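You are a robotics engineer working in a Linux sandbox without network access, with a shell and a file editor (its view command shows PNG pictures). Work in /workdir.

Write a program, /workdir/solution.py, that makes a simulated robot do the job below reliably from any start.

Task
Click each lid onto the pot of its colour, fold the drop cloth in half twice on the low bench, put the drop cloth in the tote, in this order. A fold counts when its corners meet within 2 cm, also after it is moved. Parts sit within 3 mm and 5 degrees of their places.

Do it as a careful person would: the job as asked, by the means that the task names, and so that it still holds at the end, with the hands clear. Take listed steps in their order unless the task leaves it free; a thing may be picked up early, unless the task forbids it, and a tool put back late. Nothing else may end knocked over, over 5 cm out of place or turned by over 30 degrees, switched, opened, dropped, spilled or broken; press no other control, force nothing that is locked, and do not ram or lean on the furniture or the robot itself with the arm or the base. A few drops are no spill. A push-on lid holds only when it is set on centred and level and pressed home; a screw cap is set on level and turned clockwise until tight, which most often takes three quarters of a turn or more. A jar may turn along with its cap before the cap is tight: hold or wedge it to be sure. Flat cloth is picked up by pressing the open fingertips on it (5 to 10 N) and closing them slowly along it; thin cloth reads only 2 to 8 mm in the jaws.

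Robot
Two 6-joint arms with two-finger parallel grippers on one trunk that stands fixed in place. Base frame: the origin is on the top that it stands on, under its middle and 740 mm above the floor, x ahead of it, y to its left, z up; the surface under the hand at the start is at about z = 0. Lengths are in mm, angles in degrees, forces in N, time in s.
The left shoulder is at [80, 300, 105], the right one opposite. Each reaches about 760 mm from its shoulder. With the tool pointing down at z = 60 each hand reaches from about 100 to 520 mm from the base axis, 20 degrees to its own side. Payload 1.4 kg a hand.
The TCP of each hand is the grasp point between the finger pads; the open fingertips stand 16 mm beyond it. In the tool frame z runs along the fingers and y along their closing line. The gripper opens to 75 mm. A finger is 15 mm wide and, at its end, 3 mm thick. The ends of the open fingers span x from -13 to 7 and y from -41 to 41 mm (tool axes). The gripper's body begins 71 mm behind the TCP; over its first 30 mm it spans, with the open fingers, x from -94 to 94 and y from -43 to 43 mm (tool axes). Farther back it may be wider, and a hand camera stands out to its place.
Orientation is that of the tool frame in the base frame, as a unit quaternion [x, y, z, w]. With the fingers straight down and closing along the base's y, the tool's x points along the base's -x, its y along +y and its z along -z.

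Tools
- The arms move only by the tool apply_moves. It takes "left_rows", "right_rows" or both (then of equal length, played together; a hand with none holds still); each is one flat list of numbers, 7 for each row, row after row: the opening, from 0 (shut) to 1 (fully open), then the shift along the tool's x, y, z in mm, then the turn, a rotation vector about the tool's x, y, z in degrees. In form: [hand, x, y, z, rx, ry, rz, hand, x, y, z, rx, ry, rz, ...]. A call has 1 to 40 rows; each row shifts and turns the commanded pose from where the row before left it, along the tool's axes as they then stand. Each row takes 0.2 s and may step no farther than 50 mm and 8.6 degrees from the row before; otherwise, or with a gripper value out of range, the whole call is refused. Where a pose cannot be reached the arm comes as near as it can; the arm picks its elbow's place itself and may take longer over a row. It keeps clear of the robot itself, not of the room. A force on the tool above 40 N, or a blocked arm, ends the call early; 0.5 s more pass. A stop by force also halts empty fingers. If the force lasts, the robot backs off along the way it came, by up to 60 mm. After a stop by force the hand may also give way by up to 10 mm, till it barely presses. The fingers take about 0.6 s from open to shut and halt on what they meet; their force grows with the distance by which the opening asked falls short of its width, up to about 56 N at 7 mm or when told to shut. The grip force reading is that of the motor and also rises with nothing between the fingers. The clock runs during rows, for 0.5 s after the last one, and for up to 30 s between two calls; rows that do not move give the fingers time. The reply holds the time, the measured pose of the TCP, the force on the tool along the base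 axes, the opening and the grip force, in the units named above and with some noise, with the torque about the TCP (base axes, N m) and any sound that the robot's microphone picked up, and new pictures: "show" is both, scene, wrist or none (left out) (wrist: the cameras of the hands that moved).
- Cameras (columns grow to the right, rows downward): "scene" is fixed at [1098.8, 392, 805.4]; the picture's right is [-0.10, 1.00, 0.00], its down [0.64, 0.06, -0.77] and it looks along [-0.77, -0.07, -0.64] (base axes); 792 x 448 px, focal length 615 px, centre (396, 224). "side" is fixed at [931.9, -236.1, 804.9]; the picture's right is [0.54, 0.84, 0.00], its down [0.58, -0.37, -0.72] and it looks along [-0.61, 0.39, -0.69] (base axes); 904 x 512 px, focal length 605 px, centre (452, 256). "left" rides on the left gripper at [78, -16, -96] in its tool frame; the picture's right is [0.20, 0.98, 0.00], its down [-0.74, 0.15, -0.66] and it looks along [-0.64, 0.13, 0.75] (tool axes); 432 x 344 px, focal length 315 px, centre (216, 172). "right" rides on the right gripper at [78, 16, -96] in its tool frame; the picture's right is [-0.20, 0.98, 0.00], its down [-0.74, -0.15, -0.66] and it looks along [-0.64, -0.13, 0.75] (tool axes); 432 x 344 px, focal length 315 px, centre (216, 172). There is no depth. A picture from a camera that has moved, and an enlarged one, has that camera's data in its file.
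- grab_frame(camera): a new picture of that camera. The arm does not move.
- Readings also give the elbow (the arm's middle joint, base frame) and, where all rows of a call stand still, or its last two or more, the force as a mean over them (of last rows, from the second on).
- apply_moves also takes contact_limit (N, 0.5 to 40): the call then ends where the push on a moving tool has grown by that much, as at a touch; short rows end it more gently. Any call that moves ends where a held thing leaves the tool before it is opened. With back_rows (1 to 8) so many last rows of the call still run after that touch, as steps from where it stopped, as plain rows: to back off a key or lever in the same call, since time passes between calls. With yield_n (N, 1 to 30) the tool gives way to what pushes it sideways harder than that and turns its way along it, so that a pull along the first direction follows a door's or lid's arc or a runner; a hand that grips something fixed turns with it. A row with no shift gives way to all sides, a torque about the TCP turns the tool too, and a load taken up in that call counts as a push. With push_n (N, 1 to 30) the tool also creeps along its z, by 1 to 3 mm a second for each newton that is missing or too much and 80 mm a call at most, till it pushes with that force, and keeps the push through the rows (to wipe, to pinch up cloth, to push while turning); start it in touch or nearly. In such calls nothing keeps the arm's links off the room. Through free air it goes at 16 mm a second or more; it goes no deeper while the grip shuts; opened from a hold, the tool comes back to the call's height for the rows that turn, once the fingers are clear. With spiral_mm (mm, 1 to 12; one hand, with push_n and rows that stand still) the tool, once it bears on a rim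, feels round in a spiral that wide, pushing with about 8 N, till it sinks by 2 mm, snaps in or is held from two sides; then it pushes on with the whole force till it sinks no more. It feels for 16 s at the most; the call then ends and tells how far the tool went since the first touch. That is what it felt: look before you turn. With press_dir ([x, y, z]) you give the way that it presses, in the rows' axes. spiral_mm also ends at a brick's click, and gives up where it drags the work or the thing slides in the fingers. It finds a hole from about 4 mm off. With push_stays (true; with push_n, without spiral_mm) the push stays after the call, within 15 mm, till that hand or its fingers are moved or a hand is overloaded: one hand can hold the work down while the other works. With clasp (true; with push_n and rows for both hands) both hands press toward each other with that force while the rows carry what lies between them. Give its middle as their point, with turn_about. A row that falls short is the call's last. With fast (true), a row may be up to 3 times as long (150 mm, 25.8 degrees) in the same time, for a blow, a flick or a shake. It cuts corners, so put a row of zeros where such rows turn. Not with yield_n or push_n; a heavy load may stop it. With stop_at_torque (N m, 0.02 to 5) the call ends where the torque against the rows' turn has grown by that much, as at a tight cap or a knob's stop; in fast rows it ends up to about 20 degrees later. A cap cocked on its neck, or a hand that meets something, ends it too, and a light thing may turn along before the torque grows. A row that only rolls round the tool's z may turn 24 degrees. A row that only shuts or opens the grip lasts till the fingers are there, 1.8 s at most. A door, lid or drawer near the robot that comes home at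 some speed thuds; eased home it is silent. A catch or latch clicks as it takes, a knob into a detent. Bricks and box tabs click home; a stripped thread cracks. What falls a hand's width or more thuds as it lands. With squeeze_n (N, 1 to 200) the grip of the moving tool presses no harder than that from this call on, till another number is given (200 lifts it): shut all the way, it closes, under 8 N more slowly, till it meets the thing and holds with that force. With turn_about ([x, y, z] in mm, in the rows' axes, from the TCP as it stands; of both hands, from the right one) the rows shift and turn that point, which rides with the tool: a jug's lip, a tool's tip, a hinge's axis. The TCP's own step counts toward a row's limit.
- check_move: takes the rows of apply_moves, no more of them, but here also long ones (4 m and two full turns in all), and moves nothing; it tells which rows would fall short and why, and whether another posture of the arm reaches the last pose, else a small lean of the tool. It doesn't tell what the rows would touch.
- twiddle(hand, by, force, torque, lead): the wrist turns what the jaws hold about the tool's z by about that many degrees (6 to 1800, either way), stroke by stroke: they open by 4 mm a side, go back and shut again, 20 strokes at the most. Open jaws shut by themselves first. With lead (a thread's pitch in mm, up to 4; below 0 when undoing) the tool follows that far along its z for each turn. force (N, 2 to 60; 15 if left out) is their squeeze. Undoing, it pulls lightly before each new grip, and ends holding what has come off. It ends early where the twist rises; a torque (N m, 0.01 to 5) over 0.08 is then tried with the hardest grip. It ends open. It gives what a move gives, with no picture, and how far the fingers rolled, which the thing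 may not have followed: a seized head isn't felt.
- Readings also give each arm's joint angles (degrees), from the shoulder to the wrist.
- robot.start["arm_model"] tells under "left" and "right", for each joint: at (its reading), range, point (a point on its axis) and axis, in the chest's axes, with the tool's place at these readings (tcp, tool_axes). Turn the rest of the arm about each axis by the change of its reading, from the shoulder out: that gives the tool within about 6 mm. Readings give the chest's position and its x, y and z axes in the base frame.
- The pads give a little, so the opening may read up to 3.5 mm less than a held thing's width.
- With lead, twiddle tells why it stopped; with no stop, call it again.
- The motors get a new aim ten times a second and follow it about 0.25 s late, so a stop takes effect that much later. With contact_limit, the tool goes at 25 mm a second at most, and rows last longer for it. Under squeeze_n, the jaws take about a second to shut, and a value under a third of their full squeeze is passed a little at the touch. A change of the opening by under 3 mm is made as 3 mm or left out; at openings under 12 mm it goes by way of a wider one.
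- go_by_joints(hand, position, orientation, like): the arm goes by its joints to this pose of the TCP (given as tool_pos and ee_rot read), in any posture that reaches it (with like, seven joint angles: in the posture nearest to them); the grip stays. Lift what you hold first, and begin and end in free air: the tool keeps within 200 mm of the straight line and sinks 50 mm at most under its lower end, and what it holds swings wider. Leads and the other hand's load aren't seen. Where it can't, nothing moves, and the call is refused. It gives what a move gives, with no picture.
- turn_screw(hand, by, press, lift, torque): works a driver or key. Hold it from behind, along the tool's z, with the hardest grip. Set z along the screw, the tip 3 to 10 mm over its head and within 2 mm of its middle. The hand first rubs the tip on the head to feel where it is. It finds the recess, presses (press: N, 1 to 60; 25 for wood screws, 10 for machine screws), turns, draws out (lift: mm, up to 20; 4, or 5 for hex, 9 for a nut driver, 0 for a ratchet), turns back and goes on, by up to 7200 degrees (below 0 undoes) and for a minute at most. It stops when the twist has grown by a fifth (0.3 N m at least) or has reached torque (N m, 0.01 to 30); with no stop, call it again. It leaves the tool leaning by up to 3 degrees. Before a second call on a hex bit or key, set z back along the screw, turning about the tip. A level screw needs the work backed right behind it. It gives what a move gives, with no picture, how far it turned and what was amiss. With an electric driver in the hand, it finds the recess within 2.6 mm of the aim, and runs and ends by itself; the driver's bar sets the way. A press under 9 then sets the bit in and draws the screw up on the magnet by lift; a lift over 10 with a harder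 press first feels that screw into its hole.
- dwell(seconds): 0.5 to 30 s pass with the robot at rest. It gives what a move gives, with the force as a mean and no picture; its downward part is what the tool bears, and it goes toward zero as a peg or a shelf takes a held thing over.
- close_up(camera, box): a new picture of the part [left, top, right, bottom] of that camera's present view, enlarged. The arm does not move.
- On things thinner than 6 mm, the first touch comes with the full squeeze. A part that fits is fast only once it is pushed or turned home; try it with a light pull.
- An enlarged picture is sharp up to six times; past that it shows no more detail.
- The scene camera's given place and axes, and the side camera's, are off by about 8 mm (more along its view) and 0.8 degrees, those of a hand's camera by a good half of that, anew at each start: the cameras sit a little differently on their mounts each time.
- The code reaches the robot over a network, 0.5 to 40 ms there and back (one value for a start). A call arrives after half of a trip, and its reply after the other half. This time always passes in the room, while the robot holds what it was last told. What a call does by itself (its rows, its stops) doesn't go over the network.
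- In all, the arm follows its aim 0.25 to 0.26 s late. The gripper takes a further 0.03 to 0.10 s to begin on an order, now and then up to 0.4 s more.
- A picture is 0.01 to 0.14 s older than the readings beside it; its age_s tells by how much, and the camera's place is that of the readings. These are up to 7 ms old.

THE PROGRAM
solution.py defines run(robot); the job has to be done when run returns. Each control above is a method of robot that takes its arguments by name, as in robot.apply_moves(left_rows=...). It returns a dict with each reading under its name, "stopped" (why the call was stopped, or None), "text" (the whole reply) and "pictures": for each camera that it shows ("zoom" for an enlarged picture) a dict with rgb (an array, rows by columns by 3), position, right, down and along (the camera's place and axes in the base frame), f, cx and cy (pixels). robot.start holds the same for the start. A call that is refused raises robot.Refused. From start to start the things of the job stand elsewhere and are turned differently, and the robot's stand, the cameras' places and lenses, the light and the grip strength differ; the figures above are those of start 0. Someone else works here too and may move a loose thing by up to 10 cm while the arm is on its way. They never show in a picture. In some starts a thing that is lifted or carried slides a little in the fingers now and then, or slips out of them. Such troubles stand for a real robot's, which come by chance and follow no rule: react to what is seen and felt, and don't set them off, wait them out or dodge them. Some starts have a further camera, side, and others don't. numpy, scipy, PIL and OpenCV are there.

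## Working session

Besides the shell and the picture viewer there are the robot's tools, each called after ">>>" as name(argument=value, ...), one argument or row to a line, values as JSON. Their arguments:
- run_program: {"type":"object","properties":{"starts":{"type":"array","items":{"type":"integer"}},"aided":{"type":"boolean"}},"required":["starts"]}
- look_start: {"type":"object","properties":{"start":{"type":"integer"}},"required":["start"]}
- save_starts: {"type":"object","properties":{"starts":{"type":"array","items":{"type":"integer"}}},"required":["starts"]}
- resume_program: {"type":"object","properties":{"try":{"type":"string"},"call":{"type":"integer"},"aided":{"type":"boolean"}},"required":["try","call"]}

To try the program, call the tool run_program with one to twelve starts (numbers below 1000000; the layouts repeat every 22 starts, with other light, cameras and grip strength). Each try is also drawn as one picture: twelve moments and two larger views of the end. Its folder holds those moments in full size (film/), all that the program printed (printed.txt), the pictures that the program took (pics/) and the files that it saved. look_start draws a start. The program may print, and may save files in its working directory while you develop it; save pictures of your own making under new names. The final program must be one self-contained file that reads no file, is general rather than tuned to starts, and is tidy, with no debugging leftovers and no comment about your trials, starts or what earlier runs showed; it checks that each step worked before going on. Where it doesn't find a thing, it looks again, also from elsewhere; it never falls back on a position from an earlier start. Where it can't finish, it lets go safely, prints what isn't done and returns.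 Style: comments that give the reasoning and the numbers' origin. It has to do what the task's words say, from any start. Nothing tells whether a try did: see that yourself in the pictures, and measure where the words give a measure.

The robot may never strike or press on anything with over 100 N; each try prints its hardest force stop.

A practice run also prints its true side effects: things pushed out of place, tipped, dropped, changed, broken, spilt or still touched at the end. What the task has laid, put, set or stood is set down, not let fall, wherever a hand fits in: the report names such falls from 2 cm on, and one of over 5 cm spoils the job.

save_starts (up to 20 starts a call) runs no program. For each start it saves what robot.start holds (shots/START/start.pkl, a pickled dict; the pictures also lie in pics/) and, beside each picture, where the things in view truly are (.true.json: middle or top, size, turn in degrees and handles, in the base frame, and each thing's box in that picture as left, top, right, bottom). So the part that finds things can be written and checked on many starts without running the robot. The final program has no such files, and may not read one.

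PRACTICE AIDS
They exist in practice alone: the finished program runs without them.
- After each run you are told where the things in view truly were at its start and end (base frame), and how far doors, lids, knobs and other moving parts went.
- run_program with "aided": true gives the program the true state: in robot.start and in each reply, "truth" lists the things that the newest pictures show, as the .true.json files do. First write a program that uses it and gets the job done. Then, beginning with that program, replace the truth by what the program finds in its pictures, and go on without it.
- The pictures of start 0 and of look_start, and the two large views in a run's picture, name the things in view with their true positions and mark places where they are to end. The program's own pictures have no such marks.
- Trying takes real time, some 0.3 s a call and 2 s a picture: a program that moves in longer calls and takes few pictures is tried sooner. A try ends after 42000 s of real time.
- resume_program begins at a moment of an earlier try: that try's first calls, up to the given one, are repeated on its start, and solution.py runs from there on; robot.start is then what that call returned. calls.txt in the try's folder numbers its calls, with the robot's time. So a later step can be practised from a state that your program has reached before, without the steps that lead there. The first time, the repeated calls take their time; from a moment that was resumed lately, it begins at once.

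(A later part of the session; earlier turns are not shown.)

View /workdir/view/a.png

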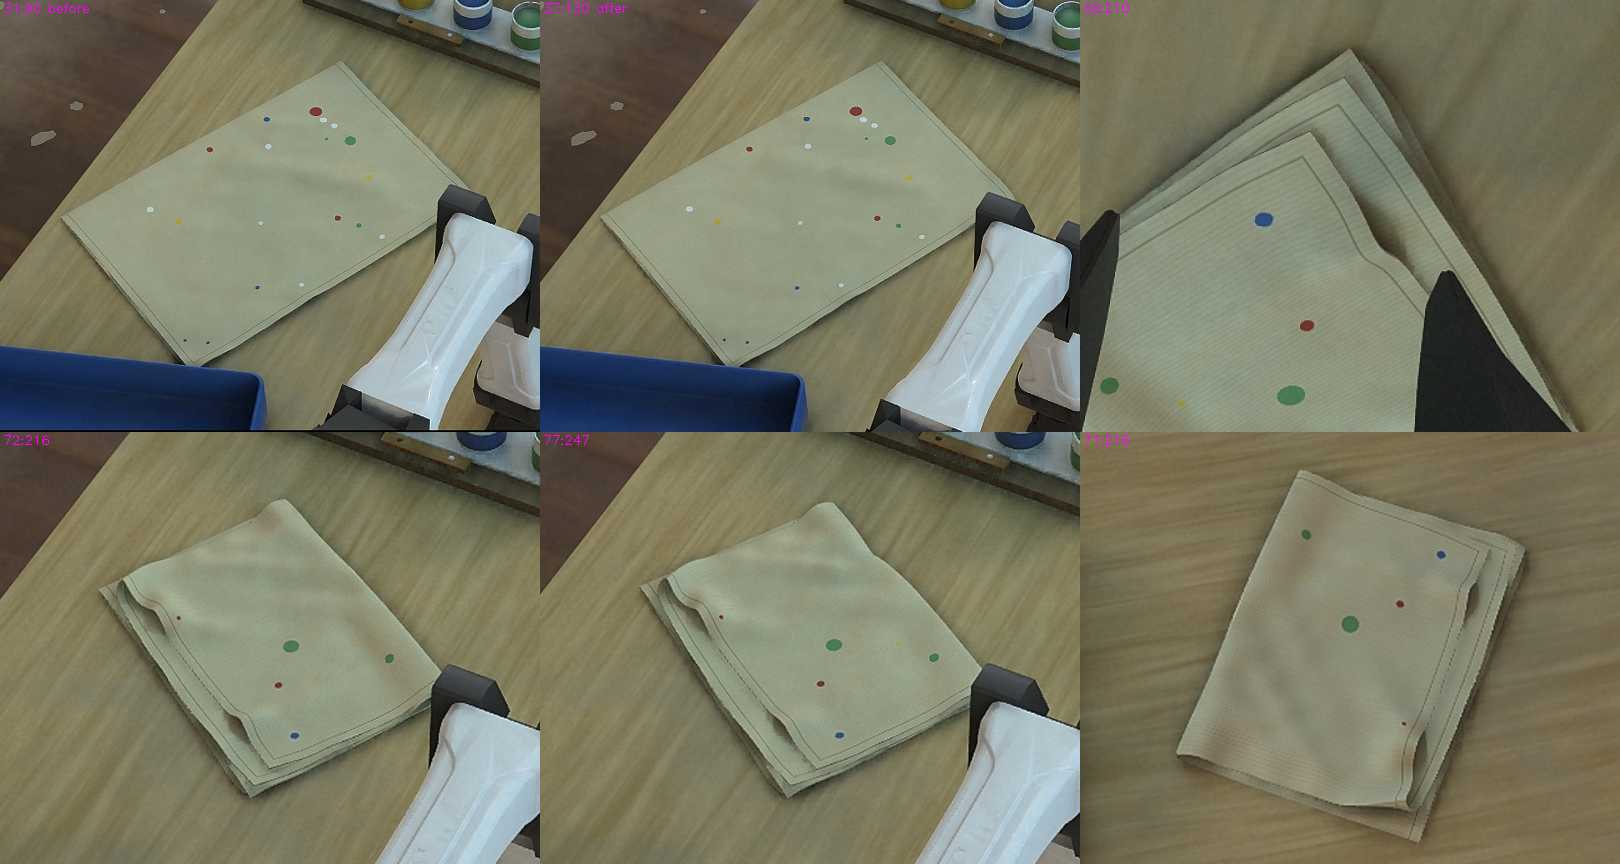

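```bash
cd /workdir/dev; cat > tz.py <<'E'
import pickle,sys,glob
f=open(glob.glob('/workdir/runs/%s*/replies.pkl'%sys.argv[1])[0],'rb');n=-1
while 1:
    try: name,k,r=pickle.load(f)
    except EOFError: break
    n+=1
    for t in r.get('truth') or []:
        if t['name']=='drop cloth' and n>=int(sys.argv[2]): print('%d:%.0f'%(n,t['top_z']),end=' ');last=t
print(last)
E
python3 tz.py 091 84; python3 tz.py 089 160; python3 tz.py 088 160; python3 - <<'E'
from kept import *
S=shots('091');ims=[]
c=np.array([384,117,0.]);a=np.radians(241);u=np.array([np.cos(a),np.sin(a),0]);v=-np.array([-np.sin(a),np.cos(a),0])
for i in (71,72,76,77):
  for s_ in (1,-1):
    s=S[i];P=c+70*u+s_*123*v;q=s.pixel(P);k=400/130*s.mm_per_pixel(P)
    ims.append(label(cv2.warpAffine(s.rgb,np.array([[k,0,200-k*q[0]],[0,k,160-k*q[1]]]),(400,320),flags=cv2.INTER_CUBIC),str(i)))
for i in (73,74,75,79): ims.append(cv2.resize(S[i].rgb,(400,320)))
sheet(ims,4,'/workdir/view/a.png')
E
```

```text
84:8 85:8 86:8 87:8 88:8 89:8 90:8 91:8 92:8 93:8 94:8 95:8 96:8 97:8 98:8 99:8 100:8 101:8 102:8 103:8 104:8 105:8 106:8 107:8 108:8 109:8 110:8 111:8 112:8 113:8 114:8 115:8 116:8 117:8 118:8 119:8 120:8 121:8 122:8 123:8 124:8 125:8 126:8 127:8 128:8 129:8 130:8 131:8 132:8 133:8 134:8 135:8 136:8 137:8 138:8 139:8 140:8 141:8 142:8 143:8 144:8 145:12 146:15 147:15 148:15 149:42 150:42 151:42 152:44 153:43 154:43 155:43 156:43 157:43 158:43 159:43 160:43 161:43 162:43 163:43 164:43 165:212 166:212 167:212 168:134 169:81 170:80 171:80 172:80 173:80 174:52 175:52 176:52 177:52 178:52 179:41 180:41 181:41 182:41 183:41 184:32 185:32 186:32 187:32 188:31 189:30 190:31 191:31 192:31 193:29 194:21 195:21 196:21 197:21 198:21 199:21 200:21 201:21 202:21 203:21 204:21 205:21 206:21 207:21 208:21 209:21 210:21 211:21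 212:21 213:21 214:21 215:21 216:21 217:21 218:21 219:21 220:21 221:21 222:21 223:21 224:21 225:21 226:21 227:21 228:20 229:20 230:20 231:20 232:20 233:20 234:21 235:21 236:21 237:21 238:21 239:21 240:21 241:21 242:21 243:21 244:21 245:21 246:21 247:21 248:21 249:21 250:21 251:21 {'name': 'drop cloth', 'centre': [385.0, 120.0, 4.0], 'corners': [[541.0, 127.0, 2.0], [332.0, 258.0, 1.0], [236.0, 96.0, 8.0], [441.0, -21.0, 1.0]], 'top_z': 21.0, 'own_corners': [[337.0, 257.0, 1.0], [323.0, 229.0, 8.0], [333.0, 251.0, 8.0], [332.0, 258.0, 1.0]], 'lies_open': 0.27}
160:32 161:22 162:22 163:22 164:22 165:22 166:22 167:22 168:22 169:22 170:22 171:22 172:22 173:22 174:22 175:22 176:22 177:22 178:22 179:22 180:22 181:22 182:22 183:22 184:21 185:22 186:21 187:21 188:21 189:21 190:21 191:21 192:21 193:21 194:21 195:21 196:21 197:21 198:24 199:25 200:21 201:21 202:21 203:21 204:21 205:21 206:21 207:21 208:21 209:21 210:21 211:21 212:21 213:21 214:21 215:21 216:21 217:21 218:21 219:21 220:21 221:21 222:21 223:21 224:21 225:21 226:21 227:21 228:21 229:22 230:21 231:21 232:21 233:21 234:21 235:21 236:21 237:21 238:21 239:21 240:21 241:21 242:21 243:34 244:34 245:34 246:59 247:59 248:59 249:59 250:141 251:141 252:141 253:141 254:141 255:87 256:87 257:87 258:87 259:87 260:86 261:86 262:86 263:86 264:86 265:86 266:86 267:86 268:86 269:86 270:86 271:86 272:86 273:86 274:86 275:86 276:86 277:86 278:86 279:86 280:86 281:85 282:85 283:85 284:85 285:85 286:85 287:85 288:85 289:85 290:86 291:86 292:82 293:80 294:79 295:79 296:79 297:79 298:79 299:79 300:79 301:79 302:79 303:79 304:79 305:79 306:79 307:79 308:79 309:79 310:79 311:79 312:79 313:79 314:78 315:79 316:74 317:74 318:74 319:540 320:540 321:541 322:600 323:604 324:531 325:314 326:314 327:314 328:314 329:313 330:467 331:469 332:382 333:167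 334:167 335:167 336:167 337:166 338:166 339:166 340:166 341:166 342:166 343:165 344:165 345:165 346:165 347:165 348:165 349:165 350:165 {'name': 'drop cloth', 'centre': [346.0, 148.0, 49.0], 'corners': [[390.0, -36.0, 8.0], [396.0, 258.0, 141.0], [296.0, 226.0, 38.0], [293.0, -9.0, 1.0]], 'top_z': 165.0, 'own_corners': [[306.0, 24.0, 11.0], [298.0, 211.0, 30.0], [258.0, 91.0, 3.0], [325.0, -31.0, 13.0]], 'lies_open': 0.22}
160:23 161:23 162:23 163:23 164:23 165:23 166:23 167:23 168:23 169:23 170:23 171:23 172:23 173:23 174:23 175:23 176:23 177:23 178:23 179:23 180:23 181:23 182:23 183:22 184:22 185:22 186:22 187:22 188:22 189:22 190:22 191:22 192:22 193:22 194:22 195:22 196:22 197:22 {'name': 'drop cloth', 'centre': [397.0, 88.0, 4.0], 'corners': [[549.0, 112.0, 3.0], [332.0, 217.0, 1.0], [253.0, 60.0, 1.0], [475.0, -46.0, 9.0]], 'top_z': 22.0, 'own_corners': [[332.0, 217.0, 1.0], [327.0, 202.0, 9.0], [331.0, 214.0, 7.0], [324.0, 212.0, 1.0]], 'lies_open': 0.26}
```

View /workdir/view/a.png

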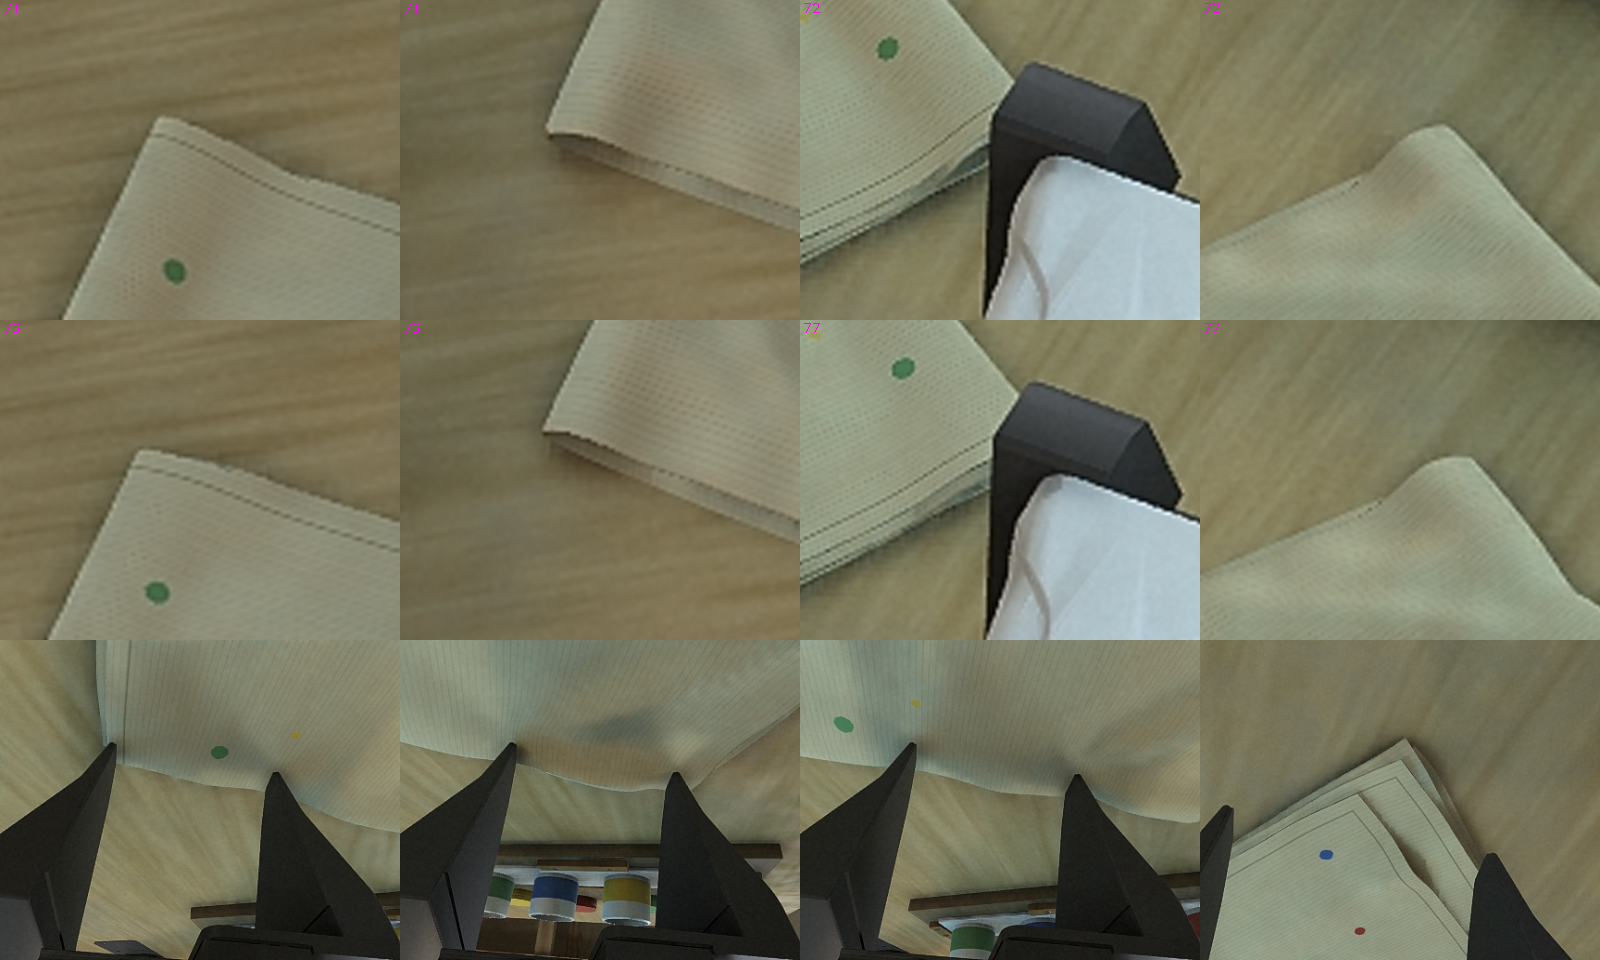

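```bash
cd /workdir/dev; cat > tc.py <<'E'
import pickle,sys,glob
f=open(glob.glob('/workdir/runs/%s*/replies.pkl'%sys.argv[1])[0],'rb');n=-1;last=None
while 1:
    try: name,k,r=pickle.load(f)
    except EOFError: break
    n+=1
    for t in r.get('truth') or []:
        if t['name']=='drop cloth' and int(sys.argv[3])>=n>=int(sys.argv[2]):
            c=[[int(v) for v in p] for p in t['corners']]
            if c!=last: print(n,c)
            last=c
E
python3 tc.py 091 138 200 | cut -c1-100; sh nt.sh 091 150 | awk -F: '$1>=138 && $1<=200' | grep -v "##"
```

```text
138 [[601, 281, 1], [379, 387, 1], [222, 74, 4], [440, -39, 2]]
144 [[601, 281, 1], [379, 387, 1], [221, 75, 4], [440, -39, 2]]
145 [[599, 278, 1], [379, 386, 1], [228, 89, 2], [436, -41, 2]]
146 [[592, 273, 1], [371, 381, 1], [242, 54, 7], [428, -44, 2]]
147 [[592, 273, 1], [371, 381, 1], [243, 53, 8], [428, -44, 2]]
149 [[592, 274, 1], [371, 381, 1], [252, 119, 20], [428, -44, 2]]
150 [[592, 274, 1], [371, 381, 1], [251, 120, 19], [428, -44, 2]]
151 [[592, 274, 1], [371, 381, 1], [249, 118, 17], [428, -44, 2]]
152 [[592, 274, 1], [371, 381, 1], [250, 118, 19], [428, -44, 2]]
155 [[592, 274, 1], [371, 381, 1], [249, 118, 18], [428, -44, 1]]
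157 [[592, 274, 1], [371, 381, 1], [249, 118, 18], [428, -44, 2]]
159 [[593, 268, 1], [373, 377, 1], [249, 117, 17], [413, -38, 1]]
160 [[595, 258, 1], [375, 367, 1], [249, 109, 10], [437, -22, 1]]
165 [[536, 111, 1], [322, 231, 1], [217, 39, 192], [368, -80, 188]]
168 [[537, 112, 1], [321, 228, 1], [220, 47, 1], [442, -59, 8]]
169 [[537, 112, 1], [321, 228, 1], [221, 49, 11], [450, -45, 2]]
170 [[537, 112, 1], [321, 228, 1], [221, 50, 11], [450, -45, 2]]
171 [[537, 112, 1], [321, 228, 1], [221, 49, 9], [450, -45, 2]]
172 [[537, 112, 1], [321, 228, 1], [221, 48, 9], [450, -45, 2]]
174 [[537, 112, 1], [321, 229, 1], [229, 64, 8], [447, -47, 17]]
179 [[537, 112, 1], [321, 229, 1], [231, 68, 14], [450, -45, 3]]
184 [[544, 127, 3], [335, 257, 1], [239, 105, 17], [448, -22, 7]]
185 [[543, 128, 3], [334, 257, 1], [239, 104, 17], [449, -22, 7]]
186 [[543, 129, 3], [332, 257, 1], [238, 103, 17], [449, -21, 7]]
187 [[542, 131, 3], [331, 257, 1], [238, 102, 17], [450, -21, 7]]
188 [[542, 131, 3], [331, 257, 1], [238, 103, 17], [450, -21, 7]]
189 [[542, 130, 4], [331, 257, 1], [238, 103, 17], [450, -21, 7]]
190 [[542, 130, 4], [331, 257, 1], [238, 103, 17], [450, -21, 6]]
193 [[542, 130, 2], [332, 256, 1], [239, 102, 17], [450, -21, 5]]
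194 [[542, 130, 2], [332, 257, 1], [239, 102, 17], [450, -21, 5]]
200 [[542, 130, 2], [332, 258, 1], [239, 102, 17], [450, -21, 5]]
138: stack 0.92 Corner([221.3 70.7] in 17 hems [3. 3.]) expected [221.5 71.4 1. ]
138: top fit 0.98 [98.3]
138: # measured [-2.5 0.4 0. ] left tip [14.4 -8.6 82.4] o 75.10 {1: [3,0,1],2: [2,3,3]}
141: stack 0.91 Corner([221.1 68.4] in 16 hems [3. 3.]) expected [221.3 70.7 1. ]
141: pinch left Corner([221.1 68.4] in 16 hems [3. 3.]) yaw -71.07 lean 10.00
144: pressed [-2.9 2.9 -2. ] [0.9,-0.9,8.6] level 3.15
147: shut [241.4 78.2 0.2] 2.20 56.50
148: # shut left tip [22.3 3.5 -0.7] o 2.20 {1: [21,5,9],2: [22,7,11]}
150: behind 1.6790136 of 2060
154: stack 0.86 Corner([425.3 -43.5] in 107 hems [1. 3.]) expected [442.3 -37.4 1. ]
154: pinch right Corner([425.3 -43.5] in 107 hems [1. 3.]) yaw 18.93 lean 10.00
158: pressed [-0.7 -0.5 -0.1] [2.3,2.0,12.0] level 4.57
161: shut [417.8 -24.1 3.3] 2.20 50.20
162: # shut right tip [20.9 1.5 2.4] o 2.20 {}
164: turn (array([390.7,-58.8,196.5]),array([226.8, 31.1,196.5]),0.25) gap 34.47 [array([12.,12.,24.]),array([30.,30.,30.])]
167: turn (array([424.3, 2.6,115. ]),array([260.5, 92.5,115. ]),0.55) gap 29.99 [array([18.]),array([36.])]
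168: turn (array([448.4, 46.4, 62. ]),array([284.5,136.3, 62. ]),0.85) gap 36.63 [array([12.]),array([30.])]
170: stack 0.63 Corner([328.5 233.7] in 281 hems [3. 3.]) expected [312.4 235. 1. ]
171: stack 0.69 Corner([537.2 107.2] in 187 hems [1.5 0.9]) expected [516.6 123.1 1. ]
173: turn (array([481.1, 64.2, 38. ]),array([317.3,154. , 38. ]),1) gap 33.73 [array([18.]),array([12.])]
175: stack 0.83 Corner([327.5 233.1] in 281 hems [3. 3.]) expected [330.8 226.5 1. ]
176: stack 0.83 Corner([532.6 112.8] in 196 hems [3. 0.4]) expected [534.9 114.5 1. ]
178: turn (array([488. , 84.2, 28. ]),array([324.1,174. , 28. ]),1) gap 33.00 [array([18.]),array([12.])]
180: stack 0.81 Corner([326.7 233.1] in 282 hems [2.9 3. ]) expected [328. 228.9 1. ]
181: stack 0.83 Corner([534.3 113.4] in 197 hems [3. 0.2]) expected [532.2 116.9 1. ]
183: turn (array([501.5,105.3, 15. ]),array([330.5,214.5, 15. ]),1) gap 32.29 [array([24.]),array([0.])]
187: placed left [ 2.1 -0. -1.2] yaw off 94.29 level -0.87
190: placed right [-2.5 4.1 5.3] yaw off 87.05 level 9.00
```

```bash
cd /workdir; wc -l src/*; ls exp dev; ls runs | tail -20; free -m; df -h . | tail -1
```

```text
   329 src/a_core.py
   276 src/b_motion.py
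   381 src/c_sight.py
   395 src/d_survey.py
   248 src/e_lids.py
   238 src/f_hands.py
   234 src/g_chart.py
   558 src/h_spread.py
   521 src/i_fold.py
   184 src/j_stow.py
    30 src/z_run.py
  3394 total
dev:
__pycache__
an1.py
an10.py
an11.py
an2.py
an3.py
an4.py
an5.py
an6.py
an7.py
an8.py
an9.py
at.py
bl.py
cam.py
cd.py
ch.py
cm.py
cn.py
crop.py
cs.pkl
cs.py
cv.py
d1.py
d2.py
d3.py
d4.py
d5.py
dbg.py
devtools.py
eb.py
folds.pkl
gaps.py
gr.py
hc.py
kept.py
ki.py
kin.py
kl.py
ks.py
land.py
lay.py
layouts.pkl
lc.py
lib.py
lw.py
ly.py
mock.py
mock_more.py
mv.py
nt.sh
off.py
ov.sh
pics.py
pinches.py
pk.py
pl.py
pl10.py
pl11.py
pl12.py
pl2.py
pl3.py
pl4.py
pl5.py
pl6.py
pl7.py
pl8.py
pl9.py
pnp.pkl
pots0.py
pt.py
replay.py
rob.py
rp.py
sh1.py
st.py
stk.pkl
stk.py
stt.py
stv.py
t1.py
t2.py
tc.py
tm.py
tr.py
two.py
tz.py
v1.py
v2.py
v3.py
v4.py
v5.py
v6.py
zc.py
zf.py
zh.py
zl.py

exp:
_x.py
c0.py
c1.py
cross.py
e1.py
e2.py
e3.py
e4.py
f1.py
f2.py
f3.py
i1_full.py
lab_crease.py
lab_cross.py
lab_drag.py
lab_flip.py
lab_iron.py
lab_nip.py
lab_pinch.py
lab_stow.py
lab_sweep.py
lab_turn.py
lab_twist.py
lab_way.py
n1.py
n2.py
sol020.py
util.py
084_start6
084_start7
085_start0
085_start1
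085_start10
085_start12
085_start13
085_start14
085_start15
085_start19
085_start3
085_start5
085_start6
085_start7
086_start19
087_start19
088_start19
089_start19
090_start19
091_start19
               total        used        free      shared  buff/cache   available
Mem:            3984         346        3499          13         365        3638
Swap:              0           0           0
/dev/vda        252G  5.8G   76G   8% /
```

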